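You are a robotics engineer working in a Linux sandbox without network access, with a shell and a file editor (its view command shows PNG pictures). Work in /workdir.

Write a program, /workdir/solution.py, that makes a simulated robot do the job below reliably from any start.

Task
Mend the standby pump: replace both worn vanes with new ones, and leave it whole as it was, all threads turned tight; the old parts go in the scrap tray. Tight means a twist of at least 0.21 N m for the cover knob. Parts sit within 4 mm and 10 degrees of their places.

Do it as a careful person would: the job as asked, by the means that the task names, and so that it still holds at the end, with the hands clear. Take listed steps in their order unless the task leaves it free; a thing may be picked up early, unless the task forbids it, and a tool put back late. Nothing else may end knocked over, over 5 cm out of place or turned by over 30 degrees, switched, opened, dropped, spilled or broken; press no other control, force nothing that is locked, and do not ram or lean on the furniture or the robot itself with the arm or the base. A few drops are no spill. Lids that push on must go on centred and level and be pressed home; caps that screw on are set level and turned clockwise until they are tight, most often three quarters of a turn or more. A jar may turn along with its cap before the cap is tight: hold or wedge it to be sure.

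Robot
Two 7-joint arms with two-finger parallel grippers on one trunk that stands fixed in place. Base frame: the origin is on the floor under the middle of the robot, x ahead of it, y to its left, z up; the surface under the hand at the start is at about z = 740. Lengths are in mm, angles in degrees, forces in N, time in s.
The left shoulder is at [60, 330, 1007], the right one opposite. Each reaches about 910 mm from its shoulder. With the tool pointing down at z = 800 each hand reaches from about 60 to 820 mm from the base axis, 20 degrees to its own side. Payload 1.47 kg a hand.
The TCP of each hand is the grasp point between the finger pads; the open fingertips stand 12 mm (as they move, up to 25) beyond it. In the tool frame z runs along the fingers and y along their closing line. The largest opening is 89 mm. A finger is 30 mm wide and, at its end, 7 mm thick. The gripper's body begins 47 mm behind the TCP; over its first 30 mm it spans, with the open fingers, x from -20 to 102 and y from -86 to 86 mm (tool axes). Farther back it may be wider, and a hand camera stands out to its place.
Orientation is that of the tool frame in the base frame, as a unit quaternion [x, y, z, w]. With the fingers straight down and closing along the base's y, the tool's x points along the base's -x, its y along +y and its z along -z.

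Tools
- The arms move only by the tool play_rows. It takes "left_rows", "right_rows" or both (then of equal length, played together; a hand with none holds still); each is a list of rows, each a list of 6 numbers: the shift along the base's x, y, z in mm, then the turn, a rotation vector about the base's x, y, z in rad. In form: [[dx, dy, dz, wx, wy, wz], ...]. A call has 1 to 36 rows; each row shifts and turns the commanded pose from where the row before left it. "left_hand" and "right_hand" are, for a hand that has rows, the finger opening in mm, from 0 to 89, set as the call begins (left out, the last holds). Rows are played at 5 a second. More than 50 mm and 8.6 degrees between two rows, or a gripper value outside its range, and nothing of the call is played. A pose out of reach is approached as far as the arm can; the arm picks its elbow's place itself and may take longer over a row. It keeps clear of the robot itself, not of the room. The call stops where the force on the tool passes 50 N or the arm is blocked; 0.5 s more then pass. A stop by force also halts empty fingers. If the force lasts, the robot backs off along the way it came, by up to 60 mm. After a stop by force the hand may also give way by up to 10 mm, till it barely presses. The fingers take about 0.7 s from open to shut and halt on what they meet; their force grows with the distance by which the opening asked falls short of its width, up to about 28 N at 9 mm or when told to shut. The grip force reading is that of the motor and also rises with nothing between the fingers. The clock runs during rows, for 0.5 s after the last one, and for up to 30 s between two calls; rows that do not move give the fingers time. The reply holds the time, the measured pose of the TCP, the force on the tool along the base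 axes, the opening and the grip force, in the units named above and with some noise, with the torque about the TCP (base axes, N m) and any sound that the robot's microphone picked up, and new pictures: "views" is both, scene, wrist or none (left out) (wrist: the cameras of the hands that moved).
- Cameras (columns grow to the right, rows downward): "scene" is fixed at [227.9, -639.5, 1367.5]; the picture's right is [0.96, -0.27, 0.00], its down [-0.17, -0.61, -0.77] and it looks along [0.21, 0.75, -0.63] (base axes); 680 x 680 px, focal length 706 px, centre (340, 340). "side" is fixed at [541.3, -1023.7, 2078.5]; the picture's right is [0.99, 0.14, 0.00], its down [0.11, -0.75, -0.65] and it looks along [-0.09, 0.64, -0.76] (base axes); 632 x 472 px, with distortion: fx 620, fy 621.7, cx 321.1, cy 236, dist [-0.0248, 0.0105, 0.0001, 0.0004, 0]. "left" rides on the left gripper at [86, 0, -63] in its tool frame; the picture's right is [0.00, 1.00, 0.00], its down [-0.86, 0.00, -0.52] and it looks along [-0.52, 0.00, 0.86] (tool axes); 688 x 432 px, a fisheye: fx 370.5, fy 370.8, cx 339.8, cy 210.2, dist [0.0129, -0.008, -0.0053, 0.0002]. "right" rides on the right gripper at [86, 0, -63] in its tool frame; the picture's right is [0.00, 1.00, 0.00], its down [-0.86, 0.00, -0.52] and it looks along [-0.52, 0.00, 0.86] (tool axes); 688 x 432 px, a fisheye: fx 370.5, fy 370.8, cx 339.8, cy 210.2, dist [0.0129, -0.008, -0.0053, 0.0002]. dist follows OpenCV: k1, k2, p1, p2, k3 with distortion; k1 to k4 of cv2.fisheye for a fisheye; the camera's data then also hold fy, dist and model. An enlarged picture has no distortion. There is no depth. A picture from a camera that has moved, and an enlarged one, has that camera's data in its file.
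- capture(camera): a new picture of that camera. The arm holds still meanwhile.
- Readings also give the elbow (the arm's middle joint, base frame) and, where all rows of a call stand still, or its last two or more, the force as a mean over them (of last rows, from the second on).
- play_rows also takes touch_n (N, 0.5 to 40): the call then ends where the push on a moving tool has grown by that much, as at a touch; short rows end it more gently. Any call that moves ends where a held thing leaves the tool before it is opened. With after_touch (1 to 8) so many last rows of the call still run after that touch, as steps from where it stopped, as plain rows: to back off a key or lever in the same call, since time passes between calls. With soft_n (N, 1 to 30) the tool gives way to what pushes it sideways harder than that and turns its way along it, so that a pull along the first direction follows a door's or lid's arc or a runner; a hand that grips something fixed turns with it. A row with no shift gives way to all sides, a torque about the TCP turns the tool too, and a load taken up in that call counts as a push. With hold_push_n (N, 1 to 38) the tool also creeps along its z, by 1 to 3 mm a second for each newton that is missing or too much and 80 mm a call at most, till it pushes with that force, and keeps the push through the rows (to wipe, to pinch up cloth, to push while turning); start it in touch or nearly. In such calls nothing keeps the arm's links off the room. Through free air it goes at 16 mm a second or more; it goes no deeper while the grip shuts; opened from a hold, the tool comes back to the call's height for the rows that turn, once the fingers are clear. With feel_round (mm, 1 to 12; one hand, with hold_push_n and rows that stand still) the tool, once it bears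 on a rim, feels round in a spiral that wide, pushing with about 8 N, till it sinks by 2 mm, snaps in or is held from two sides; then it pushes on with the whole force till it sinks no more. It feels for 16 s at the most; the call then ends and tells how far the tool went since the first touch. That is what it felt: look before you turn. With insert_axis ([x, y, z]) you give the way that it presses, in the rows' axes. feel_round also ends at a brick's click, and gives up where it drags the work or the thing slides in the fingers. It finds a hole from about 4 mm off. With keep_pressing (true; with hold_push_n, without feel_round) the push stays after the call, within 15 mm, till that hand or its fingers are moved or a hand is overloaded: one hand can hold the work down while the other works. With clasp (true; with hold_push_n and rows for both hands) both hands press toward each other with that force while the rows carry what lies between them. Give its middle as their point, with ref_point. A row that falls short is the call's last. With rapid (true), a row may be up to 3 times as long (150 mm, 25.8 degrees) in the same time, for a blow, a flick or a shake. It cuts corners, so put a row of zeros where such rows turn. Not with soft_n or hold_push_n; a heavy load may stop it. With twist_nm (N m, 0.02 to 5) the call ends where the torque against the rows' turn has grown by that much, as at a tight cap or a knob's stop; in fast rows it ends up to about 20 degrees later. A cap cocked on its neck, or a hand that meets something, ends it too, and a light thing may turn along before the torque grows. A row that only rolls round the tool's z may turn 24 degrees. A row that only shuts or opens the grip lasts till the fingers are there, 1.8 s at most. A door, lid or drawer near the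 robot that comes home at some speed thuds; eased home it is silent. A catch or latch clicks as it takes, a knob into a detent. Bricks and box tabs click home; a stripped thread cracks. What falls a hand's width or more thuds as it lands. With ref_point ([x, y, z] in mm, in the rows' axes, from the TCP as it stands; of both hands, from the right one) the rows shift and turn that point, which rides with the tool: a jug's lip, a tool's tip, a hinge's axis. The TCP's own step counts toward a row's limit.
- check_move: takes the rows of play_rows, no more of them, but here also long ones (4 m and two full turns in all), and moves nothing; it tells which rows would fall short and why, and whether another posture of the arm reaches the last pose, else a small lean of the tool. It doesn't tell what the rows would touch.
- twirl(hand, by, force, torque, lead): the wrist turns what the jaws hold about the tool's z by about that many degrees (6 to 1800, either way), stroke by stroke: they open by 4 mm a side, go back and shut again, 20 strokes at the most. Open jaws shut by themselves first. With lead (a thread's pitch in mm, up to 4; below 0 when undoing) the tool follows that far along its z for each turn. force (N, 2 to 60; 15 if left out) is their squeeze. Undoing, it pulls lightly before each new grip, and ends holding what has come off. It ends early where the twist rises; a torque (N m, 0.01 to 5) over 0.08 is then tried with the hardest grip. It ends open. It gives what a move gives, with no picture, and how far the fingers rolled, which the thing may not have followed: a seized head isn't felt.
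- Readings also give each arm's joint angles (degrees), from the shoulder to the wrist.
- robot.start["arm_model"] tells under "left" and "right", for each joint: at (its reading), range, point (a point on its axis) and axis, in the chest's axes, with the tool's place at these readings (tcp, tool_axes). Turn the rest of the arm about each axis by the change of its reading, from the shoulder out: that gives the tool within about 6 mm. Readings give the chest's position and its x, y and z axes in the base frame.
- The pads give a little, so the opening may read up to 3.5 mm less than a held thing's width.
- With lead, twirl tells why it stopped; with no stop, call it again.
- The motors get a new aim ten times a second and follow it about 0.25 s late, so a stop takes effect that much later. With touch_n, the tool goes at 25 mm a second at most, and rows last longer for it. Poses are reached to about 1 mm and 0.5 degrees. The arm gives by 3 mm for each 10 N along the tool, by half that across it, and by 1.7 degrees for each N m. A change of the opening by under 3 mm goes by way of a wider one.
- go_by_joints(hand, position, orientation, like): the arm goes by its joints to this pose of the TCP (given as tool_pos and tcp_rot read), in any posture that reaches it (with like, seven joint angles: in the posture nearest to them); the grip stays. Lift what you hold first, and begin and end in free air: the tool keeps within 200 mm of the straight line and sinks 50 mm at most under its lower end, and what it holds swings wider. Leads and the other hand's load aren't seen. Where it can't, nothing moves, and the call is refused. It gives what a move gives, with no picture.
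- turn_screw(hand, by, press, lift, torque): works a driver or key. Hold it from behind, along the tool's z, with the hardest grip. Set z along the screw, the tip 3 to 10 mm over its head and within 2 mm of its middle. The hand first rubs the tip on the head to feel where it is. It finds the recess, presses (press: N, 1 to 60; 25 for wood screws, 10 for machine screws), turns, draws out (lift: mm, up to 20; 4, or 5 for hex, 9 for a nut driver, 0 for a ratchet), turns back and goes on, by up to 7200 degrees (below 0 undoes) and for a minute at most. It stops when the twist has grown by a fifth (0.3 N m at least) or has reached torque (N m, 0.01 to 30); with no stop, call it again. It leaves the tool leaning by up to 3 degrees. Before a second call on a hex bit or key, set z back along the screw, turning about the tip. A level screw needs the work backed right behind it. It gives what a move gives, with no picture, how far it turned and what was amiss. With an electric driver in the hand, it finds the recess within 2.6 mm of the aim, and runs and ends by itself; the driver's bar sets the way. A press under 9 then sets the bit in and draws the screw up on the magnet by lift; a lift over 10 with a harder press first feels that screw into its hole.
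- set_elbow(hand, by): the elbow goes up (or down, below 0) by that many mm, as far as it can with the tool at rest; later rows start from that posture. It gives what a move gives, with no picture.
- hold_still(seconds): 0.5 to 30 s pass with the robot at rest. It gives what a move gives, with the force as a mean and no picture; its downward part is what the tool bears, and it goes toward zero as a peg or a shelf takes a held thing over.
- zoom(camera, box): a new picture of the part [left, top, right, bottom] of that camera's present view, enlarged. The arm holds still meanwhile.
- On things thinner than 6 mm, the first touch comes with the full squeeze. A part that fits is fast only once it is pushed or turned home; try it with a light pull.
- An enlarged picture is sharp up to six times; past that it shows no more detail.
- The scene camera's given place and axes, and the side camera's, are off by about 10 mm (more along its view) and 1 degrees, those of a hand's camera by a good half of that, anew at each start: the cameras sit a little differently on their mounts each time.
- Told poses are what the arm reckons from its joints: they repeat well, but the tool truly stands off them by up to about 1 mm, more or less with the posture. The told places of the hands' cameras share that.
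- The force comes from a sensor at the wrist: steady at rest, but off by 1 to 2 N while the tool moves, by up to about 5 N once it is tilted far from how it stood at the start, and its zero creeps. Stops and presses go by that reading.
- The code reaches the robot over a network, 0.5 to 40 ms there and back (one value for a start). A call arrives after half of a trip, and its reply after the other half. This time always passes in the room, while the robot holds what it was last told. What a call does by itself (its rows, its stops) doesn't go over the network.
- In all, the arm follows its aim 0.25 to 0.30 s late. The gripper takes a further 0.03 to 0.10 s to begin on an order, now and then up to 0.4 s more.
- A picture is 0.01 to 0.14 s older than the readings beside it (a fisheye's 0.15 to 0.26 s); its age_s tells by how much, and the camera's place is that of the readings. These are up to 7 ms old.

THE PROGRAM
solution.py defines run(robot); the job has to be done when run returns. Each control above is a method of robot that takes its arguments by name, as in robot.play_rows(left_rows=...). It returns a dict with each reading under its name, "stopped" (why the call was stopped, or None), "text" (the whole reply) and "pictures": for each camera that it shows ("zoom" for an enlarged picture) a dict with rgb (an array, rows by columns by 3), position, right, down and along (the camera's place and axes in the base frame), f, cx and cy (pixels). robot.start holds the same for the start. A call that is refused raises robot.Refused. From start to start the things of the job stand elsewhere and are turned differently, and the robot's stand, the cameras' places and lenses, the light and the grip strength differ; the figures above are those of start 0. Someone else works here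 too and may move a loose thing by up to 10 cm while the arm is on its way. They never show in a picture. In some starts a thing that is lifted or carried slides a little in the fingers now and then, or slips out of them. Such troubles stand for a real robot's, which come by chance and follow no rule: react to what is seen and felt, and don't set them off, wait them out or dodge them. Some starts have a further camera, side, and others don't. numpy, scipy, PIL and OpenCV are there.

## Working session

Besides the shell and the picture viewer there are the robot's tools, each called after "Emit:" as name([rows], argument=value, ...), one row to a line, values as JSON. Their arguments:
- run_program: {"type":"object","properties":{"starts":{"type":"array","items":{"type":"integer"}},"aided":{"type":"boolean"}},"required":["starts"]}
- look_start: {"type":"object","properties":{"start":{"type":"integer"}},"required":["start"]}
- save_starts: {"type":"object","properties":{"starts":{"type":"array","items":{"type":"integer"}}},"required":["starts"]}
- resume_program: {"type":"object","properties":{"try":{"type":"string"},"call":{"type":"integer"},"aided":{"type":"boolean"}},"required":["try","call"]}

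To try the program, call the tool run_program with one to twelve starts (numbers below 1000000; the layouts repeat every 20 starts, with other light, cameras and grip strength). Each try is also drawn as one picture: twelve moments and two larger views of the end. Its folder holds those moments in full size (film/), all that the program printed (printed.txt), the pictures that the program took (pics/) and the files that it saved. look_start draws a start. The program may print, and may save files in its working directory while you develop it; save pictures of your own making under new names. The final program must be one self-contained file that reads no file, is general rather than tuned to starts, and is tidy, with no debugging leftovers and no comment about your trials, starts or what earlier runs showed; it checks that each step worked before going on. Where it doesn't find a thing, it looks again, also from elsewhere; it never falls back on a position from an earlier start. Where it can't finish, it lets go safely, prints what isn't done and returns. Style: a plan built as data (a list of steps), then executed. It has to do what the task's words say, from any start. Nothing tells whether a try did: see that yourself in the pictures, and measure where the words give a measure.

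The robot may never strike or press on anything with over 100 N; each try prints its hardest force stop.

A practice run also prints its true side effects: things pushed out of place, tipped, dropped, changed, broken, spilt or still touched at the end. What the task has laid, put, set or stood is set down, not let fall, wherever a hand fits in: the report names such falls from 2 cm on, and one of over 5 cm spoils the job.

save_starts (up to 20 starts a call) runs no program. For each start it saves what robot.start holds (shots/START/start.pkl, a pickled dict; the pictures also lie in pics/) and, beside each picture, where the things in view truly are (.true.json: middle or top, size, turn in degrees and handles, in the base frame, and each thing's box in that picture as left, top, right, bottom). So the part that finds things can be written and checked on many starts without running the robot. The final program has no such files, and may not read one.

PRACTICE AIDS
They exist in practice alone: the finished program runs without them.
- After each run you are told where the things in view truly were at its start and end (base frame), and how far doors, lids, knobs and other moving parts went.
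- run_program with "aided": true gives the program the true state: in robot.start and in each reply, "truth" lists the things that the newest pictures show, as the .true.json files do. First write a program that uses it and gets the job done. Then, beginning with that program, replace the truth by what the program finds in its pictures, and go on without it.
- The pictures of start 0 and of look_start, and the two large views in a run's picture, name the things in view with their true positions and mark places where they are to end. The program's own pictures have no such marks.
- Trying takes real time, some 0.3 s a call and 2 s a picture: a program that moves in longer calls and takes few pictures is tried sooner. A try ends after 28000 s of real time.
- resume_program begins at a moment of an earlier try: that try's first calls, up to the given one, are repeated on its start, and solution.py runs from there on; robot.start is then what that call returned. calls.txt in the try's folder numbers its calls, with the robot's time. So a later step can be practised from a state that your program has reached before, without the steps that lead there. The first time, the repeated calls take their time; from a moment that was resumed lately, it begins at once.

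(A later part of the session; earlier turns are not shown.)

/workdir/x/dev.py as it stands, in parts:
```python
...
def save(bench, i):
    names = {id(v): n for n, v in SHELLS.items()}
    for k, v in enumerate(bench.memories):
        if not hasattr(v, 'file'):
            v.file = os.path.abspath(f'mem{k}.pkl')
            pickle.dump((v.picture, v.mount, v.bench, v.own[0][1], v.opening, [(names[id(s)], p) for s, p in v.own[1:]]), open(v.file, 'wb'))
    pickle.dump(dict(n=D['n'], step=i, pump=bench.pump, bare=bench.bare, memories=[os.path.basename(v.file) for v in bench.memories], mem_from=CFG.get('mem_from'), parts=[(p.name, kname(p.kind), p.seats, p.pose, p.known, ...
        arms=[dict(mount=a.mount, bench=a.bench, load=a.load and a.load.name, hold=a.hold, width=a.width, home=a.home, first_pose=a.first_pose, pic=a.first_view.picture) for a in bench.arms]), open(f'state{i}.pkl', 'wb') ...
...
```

View /workdir/runs/038_start613/film.png

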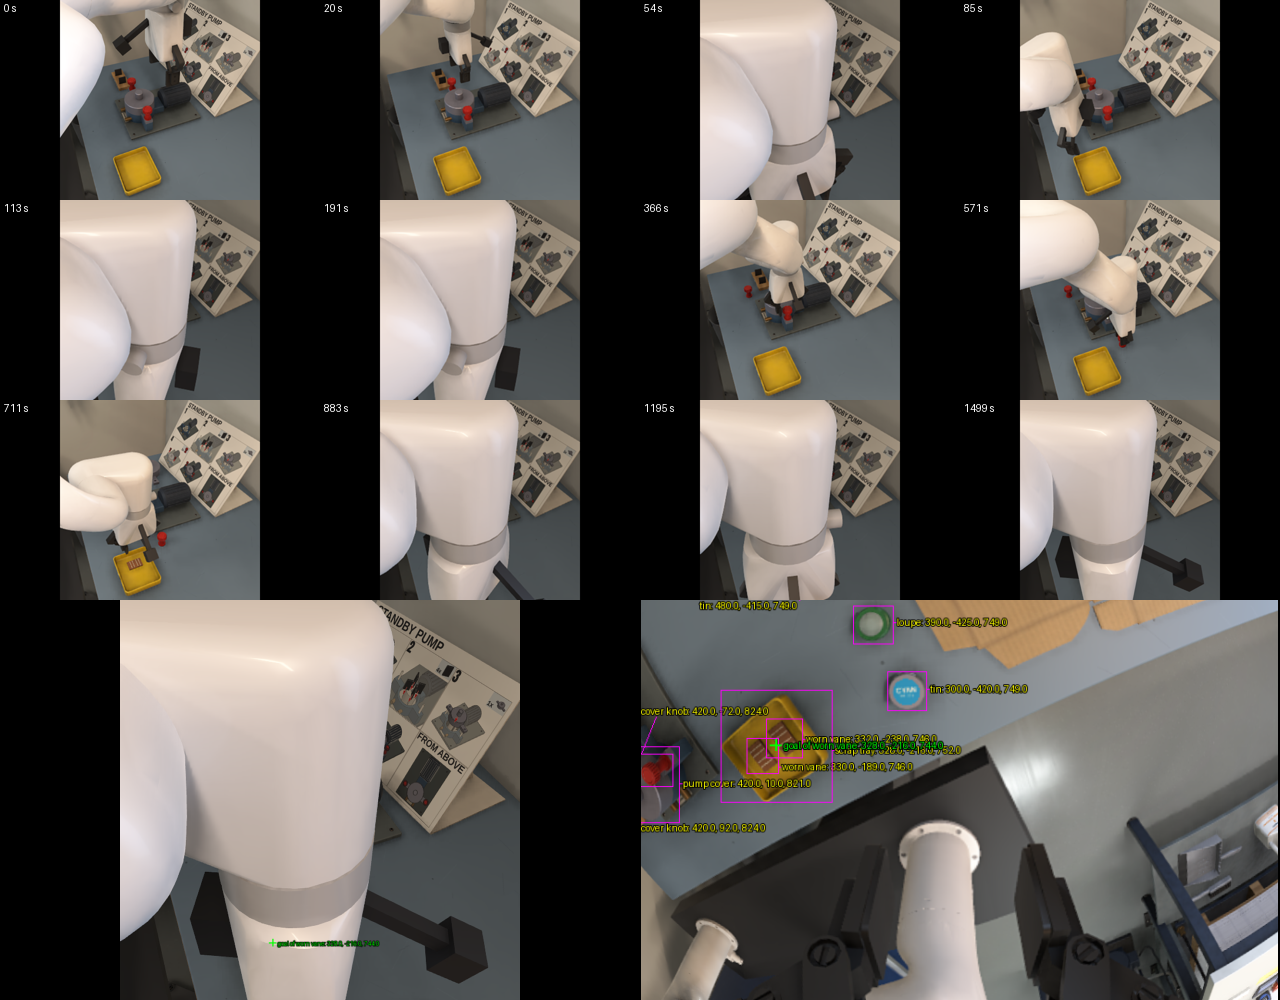

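```bash
cd /workdir && cat runs/038_start613/printed.txt && ls runs/038_start613 && ls runs/038_start613/pics | wc -l && ls runs/038_start613/pics | tr '\n' ' ' && ls runs/038_start613/film
```

```text
trouble while trying to fit the second new vane: the second new vane slipped out of the left hand
The pump is mended.
calls.txt
film
film.png
pics
printed.txt
solution.py
220
000_left.json 000_left.png 000_right.json 000_right.png 000_scene.json 000_scene.png 000_side.json 000_side.png 001_scene.json 001_scene.png 002_right.json 002_right.png 003_left.json 003_left.png 004_side.json 004_side.png 010_right.json 010_right.png 013_right.json 013_right.png 015_right.json 015_right.png 018_right.json 018_right.png 020_right.json 020_right.png 023_right.json 023_right.png 027_left.json 027_left.png 030_left.json 030_left.png 032_left.json 032_left.png 035_left.json 035_left.png 037_left.json 037_left.png 040_left.json 040_left.png 048_zoom.json 048_zoom.png 052_zoom.json 052_zoom.png 058_zoom.json 058_zoom.png 063_zoom.json 063_zoom.png 067_zoom.json 067_zoom.png 070_zoom.json 070_zoom.png 076_zoom.json 076_zoom.png 080_zoom.json 080_zoom.png 083_zoom.json 083_zoom.png 087_zoom.json 087_zoom.png 090_zoom.json 090_zoom.png 094_zoom.json 094_zoom.png 096_zoom.json 096_zoom.png 120_zoom.json 120_zoom.png 126_zoom.json 126_zoom.png 130_zoom.json 130_zoom.png 152_zoom.json 152_zoom.png 158_zoom.json 158_zoom.png 161_right.json 161_right.png 164_right.json 164_right.png 167_right.json 167_right.png 170_zoom.json 170_zoom.png 173_zoom.json 173_zoom.png 176_zoom.json 176_zoom.png 182_left.json 182_left.png 189_left.json 189_left.png 195_left.json 195_left.png 198_zoom.json 198_zoom.png 201_zoom.json 201_zoom.png 204_zoom.json 204_zoom.png 208_zoom.json 208_zoom.png 216_left.json 216_left.png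 224_right.json 224_right.png 227_right.json 227_right.png 233_right.json 233_right.png 236_zoom.json 236_zoom.png 239_zoom.json 239_zoom.png 242_zoom.json 242_zoom.png 251_zoom.json 251_zoom.png 259_right.json 259_right.png 266_right.json 266_right.png 269_right.json 269_right.png 272_right.json 272_right.png 275_zoom.json 275_zoom.png 278_zoom.json 278_zoom.png 281_zoom.json 281_zoom.png 287_zoom.json 287_zoom.png 294_zoom.json 294_zoom.png 297_zoom.json 297_zoom.png 308_zoom.json 308_zoom.png 311_zoom.json 311_zoom.png 314_zoom.json 314_zoom.png 319_zoom.json 319_zoom.png 329_left.json 329_left.png 332_left.json 332_left.png 335_left.json 335_left.png 338_zoom.json 338_zoom.png 341_zoom.json 341_zoom.png 344_zoom.json 344_zoom.png 348_zoom.json 348_zoom.png 355_zoom.json 355_zoom.png 358_zoom.json 358_zoom.png 366_zoom.json 366_zoom.png 369_zoom.json 369_zoom.png 372_zoom.json 372_zoom.png 375_zoom.json 375_zoom.png 378_zoom.json 378_zoom.png 381_zoom.json 381_zoom.png 385_left.json 385_left.png 394_left.json 394_left.png 399_left.json 399_left.png 403_zoom.json 403_zoom.png 410_zoom.json 410_zoom.png 416_zoom.json 416_zoom.png 418_zoom.json 418_zoom.png 439_zoom.json 439_zoom.png 444_zoom.json 444_zoom.png 450_zoom.json 450_zoom.png 456_zoom.json 456_zoom.png 458_zoom.json 458_zoom.png 479_zoom.json 479_zoom.png 482_zoom.json 482_zoom.png 485_zoom.json 485_zoom.png 488_zoom.json 488_zoom.png 491_zoom.json 491_zoom.png 496_zoom.json 496_zoom.png 499_zoom.json 499_zoom.png 502_zoom.json 502_zoom.png 505_zoom.json 505_zoom.png 508_zoom.json 508_zoom.png 00_0s.png
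01_20s.png
02_54s.png
03_85s.png
04_113s.png
05_191s.png
06_366s.png
07_571s.png
08_711s.png
09_883s.png
10_1195s.png
11_1499s.png
```

```bash
cd /workdir && python3 - <<'E'
from PIL import Image, ImageDraw
d='runs/038_start613/pics/'
names=['311_zoom','314_zoom','319_zoom','329_left','338_zoom','355_zoom','366_zoom','369_zoom','372_zoom','375_zoom','378_zoom','403_zoom']
W=400
im=Image.new('RGB',(4*W,3*W))
for i,n in enumerate(names):
    a=Image.open(d+n+'.png').convert('RGB'); a.thumbnail((W,W))
    ImageDraw.Draw(a).text((4,4),n,fill=(255,255,0))
    im.paste(a,((i%4)*W,(i//4)*W))
im.save('v/c613.png')
E
sed -n '300,425p' runs/038_start613/calls.txt | cut -c1-150
```

```text
300 904.3 s play_rows
301 904.3 s zoom
302 904.4 s check_move
303 908.8 s play_rows
304 908.8 s zoom
305 908.9 s check_move
306 913.3 s play_rows
307 913.3 s zoom
308 916.5 s check_move
309 916.6 s check_move
310 919.7 s play_rows
311 919.7 s zoom
312 921.1 s play_rows
313 924.1 s play_rows
314 925.6 s play_rows
315 928.9 s play_rows
316 934.9 s play_rows
317 934.9 s zoom
318 935.0 s check_move
319 938.2 s play_rows
320 938.2 s zoom
321 941.5 s play_rows
322 943.0 s play_rows
323 947.8 s play_rows
324 949.3 s play_rows
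325 950.9 s play_rows
326 951.1 s check_move
327 955.1 s play_rows
328 955.1 s zoom
329 955.2 s check_move
330 959.6 s play_rows
331 959.6 s zoom
332 959.7 s check_move
333 964.1 s play_rows
334 964.1 s zoom
335 966.6 s check_move
336 968.0 s play_rows
337 968.0 s zoom
338 968.1 s check_move
339 972.5 s play_rows
340 972.5 s zoom
341 972.7 s check_move
342 977.0 s play_rows
343 977.1 s zoom
344 977.6 s check_move
345 977.6 s check_move
346 983.0 s play_rows
347 983.0 s capture
348 984.4 s play_rows
349 987.3 s play_rows
350 989.1 s play_rows
351 990.7 s play_rows
352 998.7 s play_rows
353 1006.4 s play_rows
354 1007.2 s play_rows
355 1007.2 s capture
356 1008.5 s play_rows
357 1012.5 s play_rows
358 1014.1 s play_rows
359 1015.9 s play_rows
360 1015.9 s capture
361 1016.3 s check_move
362 1016.3 s check_move
363 1019.0 s play_rows
364 1019.0 s zoom
365 1020.4 s play_rows
366 1023.1 s play_rows
367 1024.9 s play_rows
368 1026.5 s play_rows
369 1034.5 s play_rows
370 1036.1 s play_rows
371 1036.1 s zoom
372 1037.4 s play_rows
373 1040.2 s play_rows
374 1041.8 s play_rows
375 1043.4 s play_rows
376 1043.4 s zoom
377 1047.8 s play_rows
378 1047.8 s zoom
379 1049.2 s play_rows
380 1052.0 s play_rows
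381 1053.1 s play_rows
382 1054.3 s play_rows
383 1097.0 s twirl
384 1102.6 s play_rows
385 1103.7 s play_rows
386 1146.1 s twirl
387 1151.7 s play_rows
388 1152.8 s play_rows
389 1195.0 s twirl
390 1200.5 s play_rows
391 1201.7 s play_rows
392 1213.8 s twirl
393 1215.3 s play_rows
394 1216.5 s play_rows
395 1228.7 s twirl
396 1230.4 s play_rows
397 1230.4 s zoom
398 1230.9 s check_move
399 1230.9 s check_move
400 1236.0 s play_rows
401 1242.0 s play_rows
402 1242.0 s zoom
403 1243.3 s play_rows
404 1246.3 s play_rows
405 1248.1 s play_rows
406 1249.7 s play_rows
407 1257.6 s play_rows
408 1257.6 s zoom
409 1259.0 s play_rows
410 1262.0 s play_rows
411 1263.6 s play_rows
412 1265.1 s play_rows
413 1265.1 s zoom
414 1269.5 s play_rows
415 1269.5 s zoom
416 1270.9 s play_rows
417 1273.6 s play_rows
418 1274.8 s play_rows
419 1275.9 s play_rows
420 1318.0 s twirl
421 1323.6 s play_rows
422 1324.8 s play_rows
423 1367.2 s twirl
424 1372.7 s play_rows
425 1373.9 s play_rows
```

View /workdir/v/c613.png

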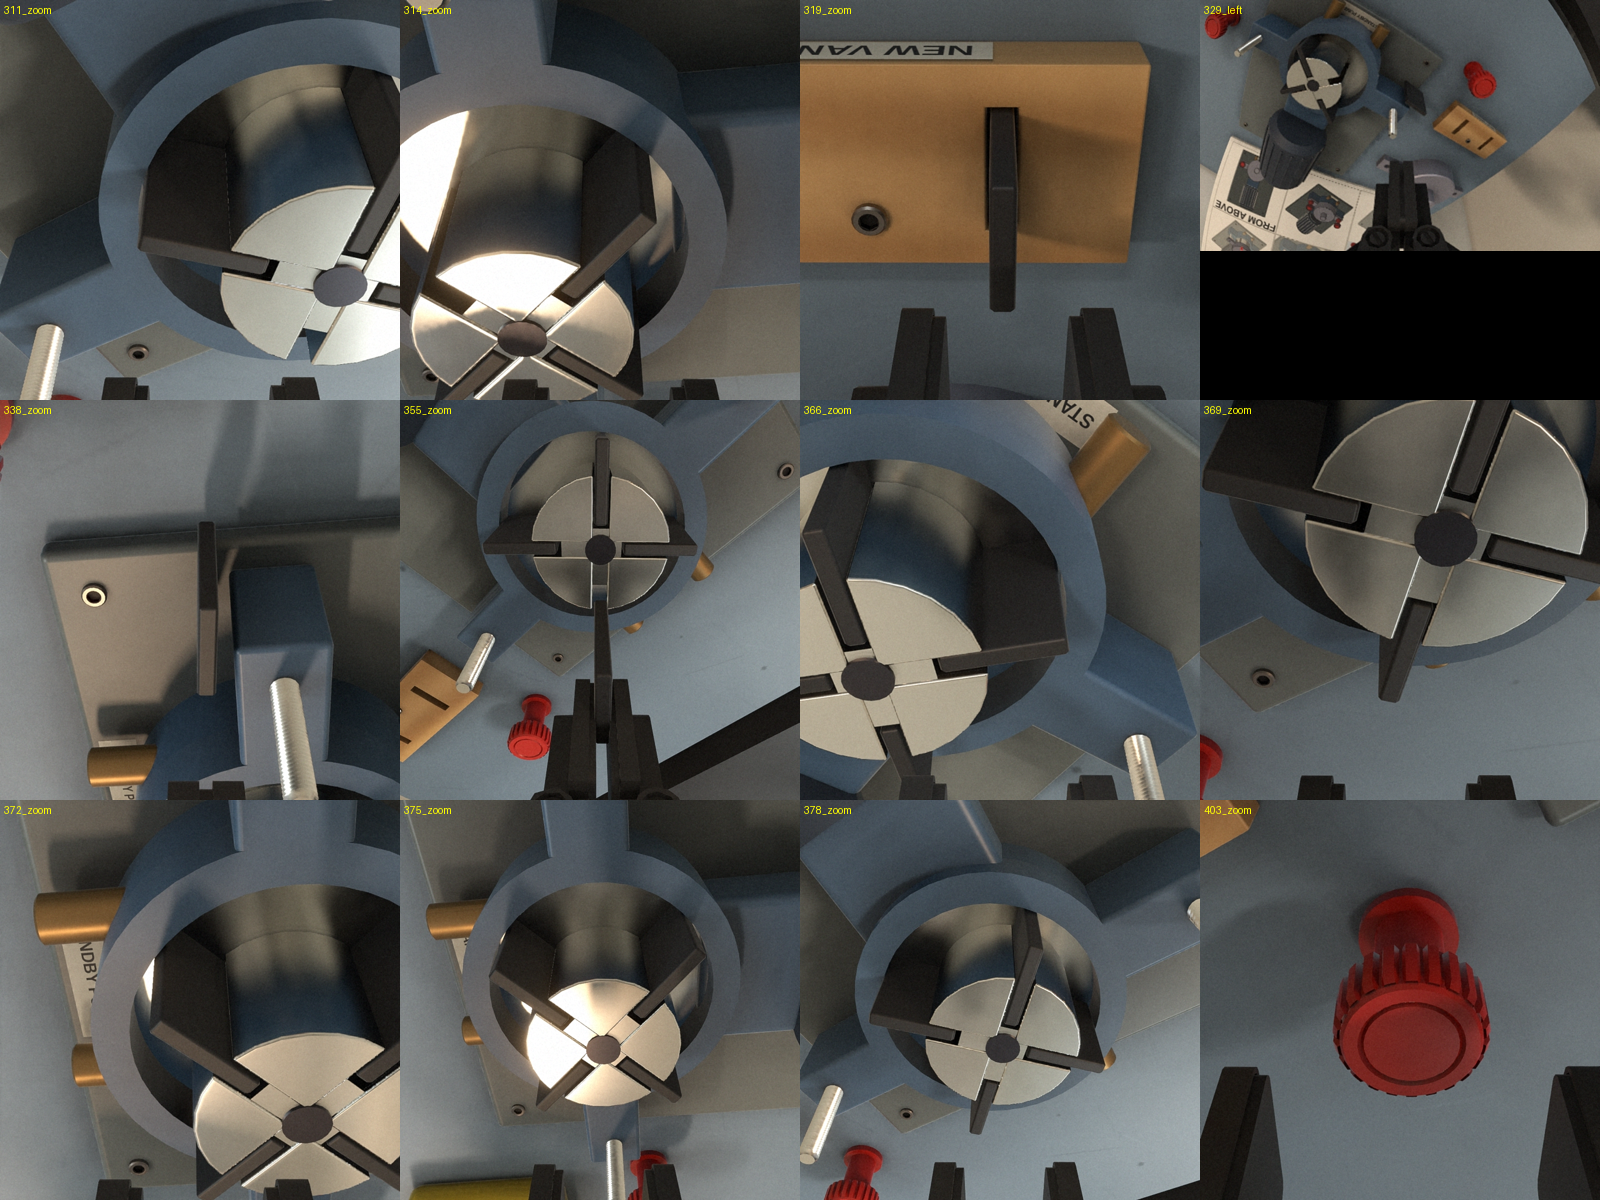

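```bash
cd /workdir; for s in 614 616; do echo == $s; ls runs/038_start$s/pics/*.png | xargs -n1 basename | tail -48 | tr '\n' ' '; echo; done; grep -n "" runs/038_start616/calls.txt | sed -n '290,350p' | cut -d: -f2- | tr '\n' ';'; echo; grep -n "^def \|^class \|^    def " solution.py | sed -n '90,220p'
```

```text
== 614
312_zoom.png 319_zoom.png 322_zoom.png 331_zoom.png 334_zoom.png 337_zoom.png 341_zoom.png 347_zoom.png 350_zoom.png 359_zoom.png 362_zoom.png 365_zoom.png 370_zoom.png 378_zoom.png 381_zoom.png 413_zoom.png 419_zoom.png 423_zoom.png 430_zoom.png 433_zoom.png 441_zoom.png 444_zoom.png 447_zoom.png 451_zoom.png 454_zoom.png 457_zoom.png 461_left.png 471_left.png 483_left.png 487_zoom.png 494_zoom.png 499_zoom.png 501_zoom.png 522_zoom.png 527_zoom.png 533_zoom.png 542_zoom.png 544_zoom.png 565_zoom.png 568_zoom.png 571_zoom.png 574_zoom.png 577_zoom.png 580_zoom.png 583_zoom.png 586_zoom.png 589_zoom.png 592_zoom.png 
== 616
210_zoom.png 213_zoom.png 216_zoom.png 223_zoom.png 232_right.png 240_right.png 243_right.png 246_right.png 249_zoom.png 252_zoom.png 255_zoom.png 264_zoom.png 271_zoom.png 274_zoom.png 283_zoom.png 286_zoom.png 289_zoom.png 294_zoom.png 302_zoom.png 305_zoom.png 313_zoom.png 316_zoom.png 319_zoom.png 322_zoom.png 325_zoom.png 328_zoom.png 333_left.png 342_left.png 347_zoom.png 351_zoom.png 359_zoom.png 364_zoom.png 366_zoom.png 388_zoom.png 393_zoom.png 400_zoom.png 405_zoom.png 407_zoom.png 429_zoom.png 432_zoom.png 435_zoom.png 438_zoom.png 441_zoom.png 444_zoom.png 447_zoom.png 450_zoom.png 453_zoom.png 456_zoom.png 
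290 910.1 s play_rows;291 910.2 s zoom;292 910.3 s check_move;293 914.7 s play_rows;294 914.7 s zoom;295 915.4 s check_move;296 915.5 s check_move;297 920.9 s play_rows;298 921.0 s capture;299 922.4 s play_rows;300 925.1 s play_rows;301 926.7 s play_rows;302 928.4 s play_rows;303 931.8 s play_rows;304 932.1 s check_move;305 940.1 s play_rows;306 947.0 s play_rows;307 947.1 s capture;308 948.4 s play_rows;309 952.8 s play_rows;310 954.4 s play_rows;311 956.2 s play_rows;312 956.2 s zoom;313 956.8 s check_move;314 956.8 s check_move;315 959.6 s play_rows;316 959.6 s zoom;317 961.0 s play_rows;318 964.0 s play_rows;319 965.5 s play_rows;320 967.2 s play_rows;321 975.2 s play_rows;322 976.5 s play_rows;323 976.6 s zoom;324 977.9 s play_rows;325 980.9 s play_rows;326 982.5 s play_rows;327 984.1 s play_rows;328 984.1 s zoom;329 988.6 s play_rows;330 988.6 s zoom;331 989.9 s play_rows;332 992.9 s play_rows;333 994.1 s play_rows;334 995.2 s play_rows;335 1037.2 s twirl;336 1042.8 s play_rows;337 1044.0 s play_rows;338 1087.4 s twirl;339 1093.0 s play_rows;340 1094.1 s play_rows;341 1136.4 s twirl;342 1142.0 s play_rows;343 1143.2 s play_rows;344 1157.1 s twirl;345 1158.5 s play_rows;346 1159.6 s play_rows;347 1171.5 s twirl;348 1173.3 s play_rows;349 1173.4 s zoom;350 1173.9 s check_move;
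772:    def read(self, name):
776:    def place(self):
780:    def pose(self):
784:    def opening(self):
788:    def state(self):
791:    def aim(self, pose):
796:    def distance_to(self, places):
799:    def cramp(self, poses):
817:    def strain(self, poses):
825:    def stays_open(self, start, end):
829:    def take(self, part, width):
833:    def call(self, control, **arguments):
850:    def play(self, states, opening=None, **options):
864:    def set_opening(self, opening):
867:    def follow(self, states, speed, **options):
871:    def move(self, pose, speed=60, **options):
874:    def shift(self, by, speed=30):
877:    def feel(self, pose, force, speed=15):
881:    def points(self, opening=None):
886:    def reaches(self, *poses):
895:    def travel(self, goal, terrain, opening=None):
918:    def parked(self):
921:    def unwind(self, terrain, limit=40):
937:    def viewpoint(self, target, yaw, pitch, distance):
942:    def lookouts(self, target, distance, terrain):
950:    def look(self, points=None):
959:    def framing(self, points):
977:class Part:
982:    def __init__(self, name, kind, seats=()):
988:    def middle(self):
992:    def points(self):
995:    def found(self, pose):
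1001:    def astray(self, pose):
1006:    def note_seat(self):
1014:class Bench:
1017:    def __init__(self, robot):
1024:    def add(self, name, kind, seats=()):
1028:    def other(self, arm):
1031:    def holder_of(self, part):
1034:    def bodies(self, *without):
1038:    def terrain(self, *without):
1041:    def remember(self, views):
1047:    def unwind(self):
1052:    def park(self, *arms):
1057:    def use(self, arm):
1063:    def views_of(self, place, distance, points=None):
1076:    def side_views(self, arm, points):
1089:    def best_fit(self, part, views, guesses, centre, radius):
1101:    def examine(self, part, pose):
1110:    def seek(self, part, views, centre, radius):
1116:    def locate(self, part):
1127:    def confirm(self, part, view, spreads=(3, 3, 0.4, 0.7, 0.7, 4)):
1135:    def free_ground(self, part):
1141:    def rule_out(self, points):
1157:def pinches(part, terrain):
1180:def has_room(terrain, pose, width, opening, margin=1):
1185:def pierces(part, grip_pose, opening):
1190:def plan_move(bench, part, grips, goals, arms):
1196:    def opening_for(grip):
1206:    def costs_for(grip):
1212:    def pick_reached(g, arm):
1228:def back_out(arm):
1232:def reach_for(bench, part, arm, grip, opening):
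1251:def pick(bench, part, move):
1266:def clearance(bench, arm, pose):
1272:def lift(bench, arm):
1279:def hover(bench, arm, goal, least=0):
1284:def gauge_load(bench, arm, views=None):
1300:def height_over(arm, goal):
1304:def lower(arm, goal, force=4, beyond=6):
1310:def align(arm, goal):
1315:def sink(arm, goal, nudges):
1331:def release(arm, goal, opening):
1339:def leave(bench, arm, goal, opening):
1346:def take_back(bench, arm, height):
1353:def set_down(bench, arm, goal, opening):
1367:def spare_goals(bench, part, wishes, stances, arm, margin=16):
1387:def carry_over(bench, part, grips, goals, arms, place):
1397:def all_grips(bench, part):
1403:def regrasp(bench, part, arm):
1410:    def goals(stances, penalty):
1414:    def awkwardness(pose):
1425:def ways_out(bench, part, terrain):
1434:    def cost(shift):
1441:def presses(bench, part, terrain):
1457:def drag(bench, part):
1477:def bring(bench, part, arrived, goals, place, arms, any_grip=False):
1508:def pump_sightings(bench):
1518:def calibrate(bench, arm):
1543:def set_pump(bench, pose):
1551:def find_pump(bench):
1566:def find_thing(bench, name, kind):
1572:def find_new_vanes(bench):
1583:def twirl(bench, arm, knob, by, stops=1, **options):
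1601:def on_stud(knob):
1605:def unscrew(bench, side):
1620:def set_aside(bench, name, side, wish):
1623:    def aside():
1629:def slot_seat(bench, rotor, angle):
1636:def vane_colours(seat, views):
1642:def rotor_views(bench):
1650:def inspect_rotor(bench):
1674:def in_tray(bench, vane):
1678:def find_tray(bench):
1690:def lay_in_tray(bench, arm, goal, opening):
1709:def scrap(bench, name):
1712:    def goals():
1724:def lower_into_slot(bench, arm, goal, opening):
1743:def fit_vane(bench, name):
1750:def check_rotor(bench):
1761:def lower_over_studs(bench, arm, goal, opening):
1769:def fit_cover(bench):
1774:def tighten(bench, side):
1789:def check_tray(bench):
1797:def clear_hands(bench):
1835:def attempt(bench, step):
1848:def run(robot):
```

View /workdir/runs/038_start616/film.png

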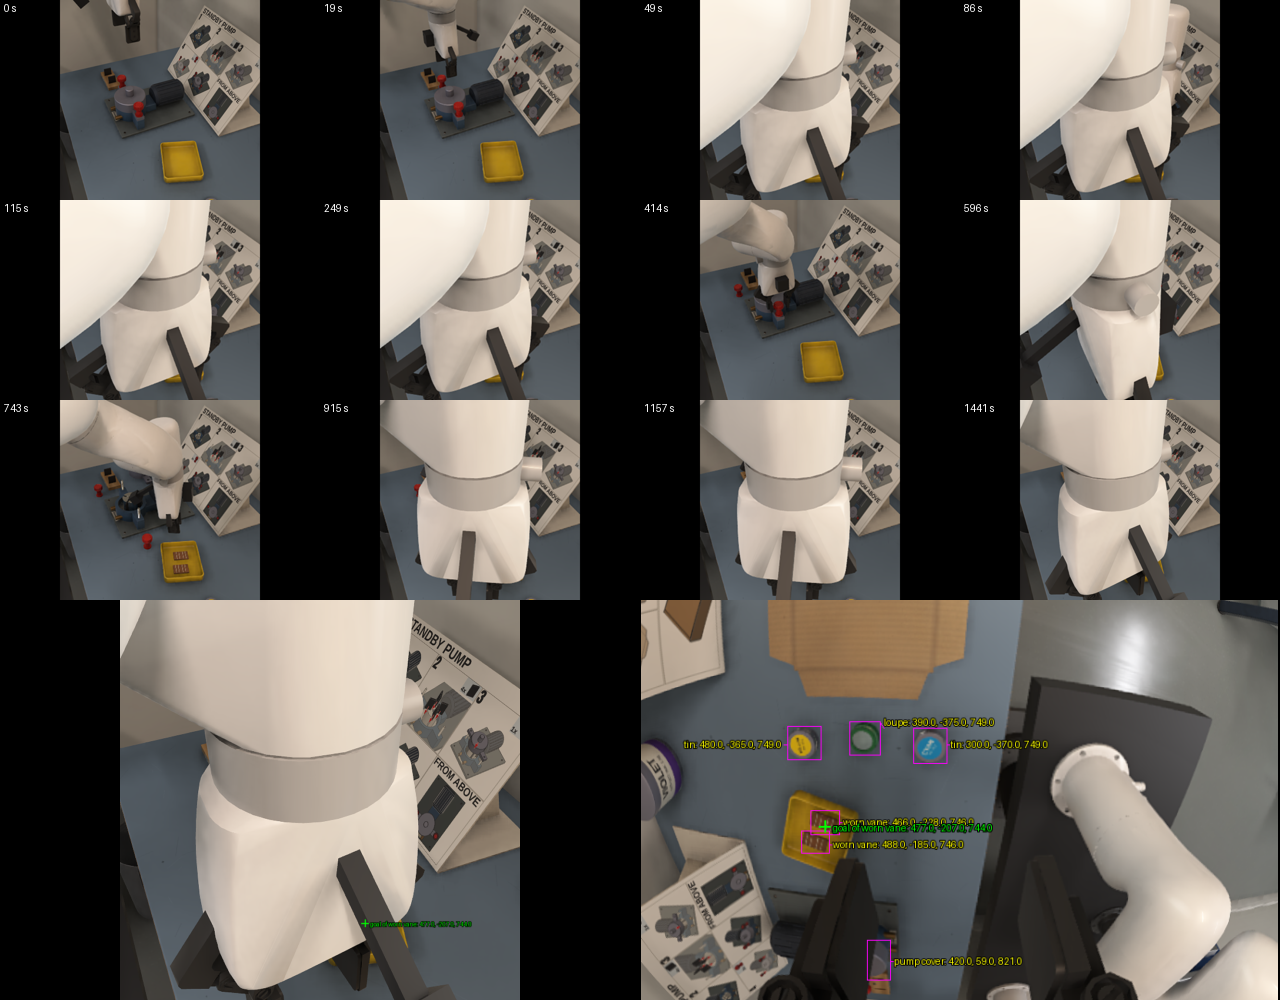

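```bash
cd /workdir && cat t_tight.py; sed -n '1583,1604p;1774,1788p' solution.py; grep -n "TIGHT" solution.py; for f in runs/031_*/printed.txt; do echo "$f: $(grep -i -E 'tight|past' $f | tail -4 | cut -c1-200 | tr '\n' '|')"; done | head -24
```

```text
import re,glob,sys
for r in sorted(sum((glob.glob(f'runs/{a}_*/log.txt') for a in sys.argv[1:]),[])):
    L=open(r).read().split('\n'); out=[]; y0=None; rolled=[]
    for i,l in enumerate(L):
        m=re.search(r'refit.*KNOB_KIND.*true tilt \S+ yaw (\S+)',l)
        if m:
            if rolled: out.append(f"{(y0-float(m.group(1)))%360:.0f}({'+'.join(rolled)})"); rolled=[]
            y0=float(m.group(1))
        if 'twirl' in l and "'torque'" in l: rolled.append(re.search(r'rolled: (\S+)',l).group(1).replace('.0','').replace('720','F'))
    if out: print(r.split('/')[1],*out)
def twirl(bench, arm, knob, by, stops=1, **options):
    """Turns a knob on its stud till the wrist has told of so many stops; the last is returned."""
    yaw = arm.mid_yaw + 120 * np.sign(by)
    knob.pose = raised(knob.seats[0], knob.pose[2, 3] - knob.seats[0][2, 3])
    grip = KNOB_KIND.grips[0]._replace(pose=frame(KNOB_GRIP * UP, (yaw - bearing(knob.pose[:, 0])) * UP) @ DOWN)
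    reach_for(bench, knob, arm, grip, 48)
    lowest = place_of(knob.seats[0]) + KNOB_GRIP * UP
    for _ in range(5 + stops):
        for _ in range(2):
            arm.move(tool(lowest + np.clip(arm.place[2] - lowest[2], 0, THREAD_LENGTH) * UP, yaw))
        stopped = arm.call("twirl", hand=arm.side, by=by, lead=float(np.sign(by) * THREAD_PITCH), **options)
        knob.pose = arm.pose @ inv(grip.pose)
        stops -= bool(stopped)
        if not stops:
            return stopped
    return ""


def on_stud(knob):
    return any(knob.astray(seat) < 5 for seat in knob.seats)


def tighten(bench, side):
    knob, arm = bench.parts[f"{side} knob"], getattr(bench, side)
    goals = [Goal(knob.seats[1] @ twin) for twin in KNOB_KIND.twins]
    bring(bench, knob, lambda: on_stud(knob), lambda: goals, lower_over_studs, [arm])
    stopped = twirl(bench, arm, knob, 720, stops=2, torque=TIGHT)
    back_out(arm)
    if "rose to the torque" not in stopped:
        knob.known = False
        raise Trouble(f"the {knob.name} has not come tight")
    knob.pose = knob.seats[0]
    if not bench.confirm(knob, arm.look(knob.points), (1, 1, 3, 0.1, 0.1, 0.1)) or knob.astray(knob.seats[0]) > 3.5:
        twirl(bench, arm, knob, -90, force=60)
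        raise Trouble(f"the {knob.name} is tight before it is down")


1504:TIGHT = 0.35
1778:    stopped = twirl(bench, arm, knob, 720, stops=2, torque=TIGHT)
runs/031_start500/printed.txt: 
runs/031_start501/printed.txt: 
runs/031_start504/printed.txt: 
runs/031_start506/printed.txt: 
runs/031_start507/printed.txt: 
runs/031_start511/printed.txt: 
runs/031_start512/printed.txt: 
runs/031_start513/printed.txt: 
runs/031_start514/printed.txt: 
runs/031_start516/printed.txt: 
runs/031_start517/printed.txt: 
runs/031_start519/printed.txt: 
```

```bash
cd /workdir && python3 t_tight.py 031 030 029 028; grep -h -E "KNOB_KIND.*true tilt" runs/031_start516/log.txt | cut -c1-200 | tail -8; grep -h "twirl" runs/031_start516/log.txt | cut -c1-260 | tail -6
```

```text
028_start201 21(F+F+F+10) 15(F+F+F+10)
028_start205 17(F+F+F+10) 21(F+F+F+9)
028_start207 19(F+F+F+10) 18(F+F+F+10)
028_start211 0(0) 19(F+F+F+10) 15(F+F+F+10)
028_start216 15(F+F+F+11) 14(F+F+F+11)
030_start400 18(F+F+F+10) 22(F+F+F+9)
030_start402 25(F+F+F+10) 20(F+F+F+10)
030_start403 19(F+F+F+10) 16(F+F+F+10)
030_start405 17(F+F+F+9) 21(F+F+F+9)
030_start408 23(F+F+F+9) 22(F+F+F+9)
030_start409 18(F+F+F+10) 13(F+F+F+11)
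030_start410 21(F+F+F+10) 12(F+F+F+10)
030_start415 17(F+F+F+10) 23(F+F+F+10)
030_start418 16(F+F+F+10) 14(F+F+F+10)
031_start500 21(F+F+F+10+0) 26(F+F+F+10+0)
031_start501 28(F+F+F+10+1) 14(F+F+F+10+0)
031_start504 14(F+F+F+10+0) 20(F+F+F+9+0)
031_start506 23(F+F+F+10+1) 18(F+F+F+10+1)
031_start511 16(F+F+F+10+1) 15(F+F+F+9+1)
031_start512 22(F+F+F+11+1) 22(F+F+F+10+1)
031_start513 16(F+F+F+10+0) 25(F+F+F+10+1)
031_start514 24(F+F+F+10+0) 15(F+F+F+10+1)
031_start516 15(F+F+F+10+0) 23(F+F+F+10+0)
031_start517 18(F+F+F+11+1) 17(F+F+F+10+1)
031_start519 21(F+F+F+10+1) 22(F+F+F+10+7)
   refit [275] KNOB_KIND sup 0.67 at [419.2 -21.  863.1] tilt 0.9 yaw 119.7 | err [ 0.2 -0.   1.1] true tilt 0 yaw 148.0 (0.1s)
   refit [276] KNOB_KIND sup 0.67 at [418.8 -21.4 862.6] tilt 1.3 yaw 119.7 | err [-0.2 -0.4  0.6] true tilt 0 yaw 148.0 (0.1s)
   refit [277] KNOB_KIND sup 0.21 at [417.7 -23.4 855. ] tilt 4.2 yaw 119.8 | err [-1.3 -2.4 -7. ] true tilt 0 yaw 148.0 (0.1s)
   refit [278] KNOB_KIND sup 0.77 at [420.1 -21.  832.2] tilt 0.8 yaw 119.9 | err [0.1 1.  1.2] true tilt 0 yaw 148.0 (0.1s)
   refit [279] KNOB_KIND sup 0.77 at [419.2 -21.5 832.2] tilt 0.2 yaw -0.3 | err [-0.8  0.5  1.2] true tilt 0 yaw 148.0 (0.1s)
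   refit [280] KNOB_KIND sup 0.75 at [419.5 -21.6 824. ] tilt 0.0 yaw -0.2 | err [-0.5  0.4  0. ] true tilt 0 yaw 125.0 (0.1s)
   refit [284] KNOB_KIND sup 0.78 at [419.5 141.5 825.1] tilt 0.2 yaw 0.7 | err [-0.5 -0.5  1.1] true tilt 0 yaw 162.0 (0.1s)
   refit [285] KNOB_KIND sup 0.77 at [419.5 -21.8 824.2] tilt 0.2 yaw -0.2 | err [-0.5  0.2  0.2] true tilt 0 yaw 125.0 (0.1s)
  #721 t1937.4 twirl l [419.9 142.5 856.  269.9   0.2  -0. ] F[ 0.2 -0.5  0.5] op47.5 J[ 11  -2  16 140   1  43 117] {'by': 720, 'lead': 1.25, 'torque': 0.35} the twist at the wrist rose to the torque asked for fingers rolled: 0.0
  #769 t2063.6 twirl r [ 420.1  -22.1  859.7 -210.1    0.7   -0.2] F[ 0.2  0.6 -0.3] op45.9 J[ 26   9  15 126  -3  45  72] {'by': 720, 'lead': 1.25, 'torque': 0.35}  fingers rolled: 720.0
  #772 t2111.8 twirl r [ 420.5  -21.7  858.1 -209.9    0.1    0.7] F[ 0.1  0.8 -0.5] op45.9 J[ 27  10  14 124  -3  47  72] {'by': 720, 'lead': 1.25, 'torque': 0.35}  fingers rolled: 720.0
  #775 t2160.1 twirl r [ 421.1  -22.3  856.4 -209.5    0.1   -0.9] F[ 0.2  0.6 -0.5] op47.2 J[ 27   9  14 126  -4  44  73] {'by': 720, 'lead': 1.25, 'torque': 0.35}  fingers rolled: 720.0
  #778 t2178.8 twirl r [419.7 -21.1 856.1 -47.1   0.   -0.3] F[ 0.3  0.7 -0.4] op47.2 J[ 13  10  28 125  -7  46 -87] {'by': 720, 'lead': 1.25, 'torque': 0.35} the twist at the wrist rose to the torque asked for fingers rolled: 10.0
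  #781 t2193.4 twirl r [419.6 -21.7 856.2 -29.7   0.1  -0.1] F[ 0.2  0.5 -0.5] op47.2 J[  11   11   30  125   -8   46 -104] {'by': 720, 'lead': 1.25, 'torque': 0.35} the twist at the wrist rose to the torque asked for fingers rolled: 0.0
```

```bash
cd /workdir && cmp solution.py final_036.py && cmp solution.py runs/038_start613/solution.py && echo unchanged
```

```text
unchanged
```

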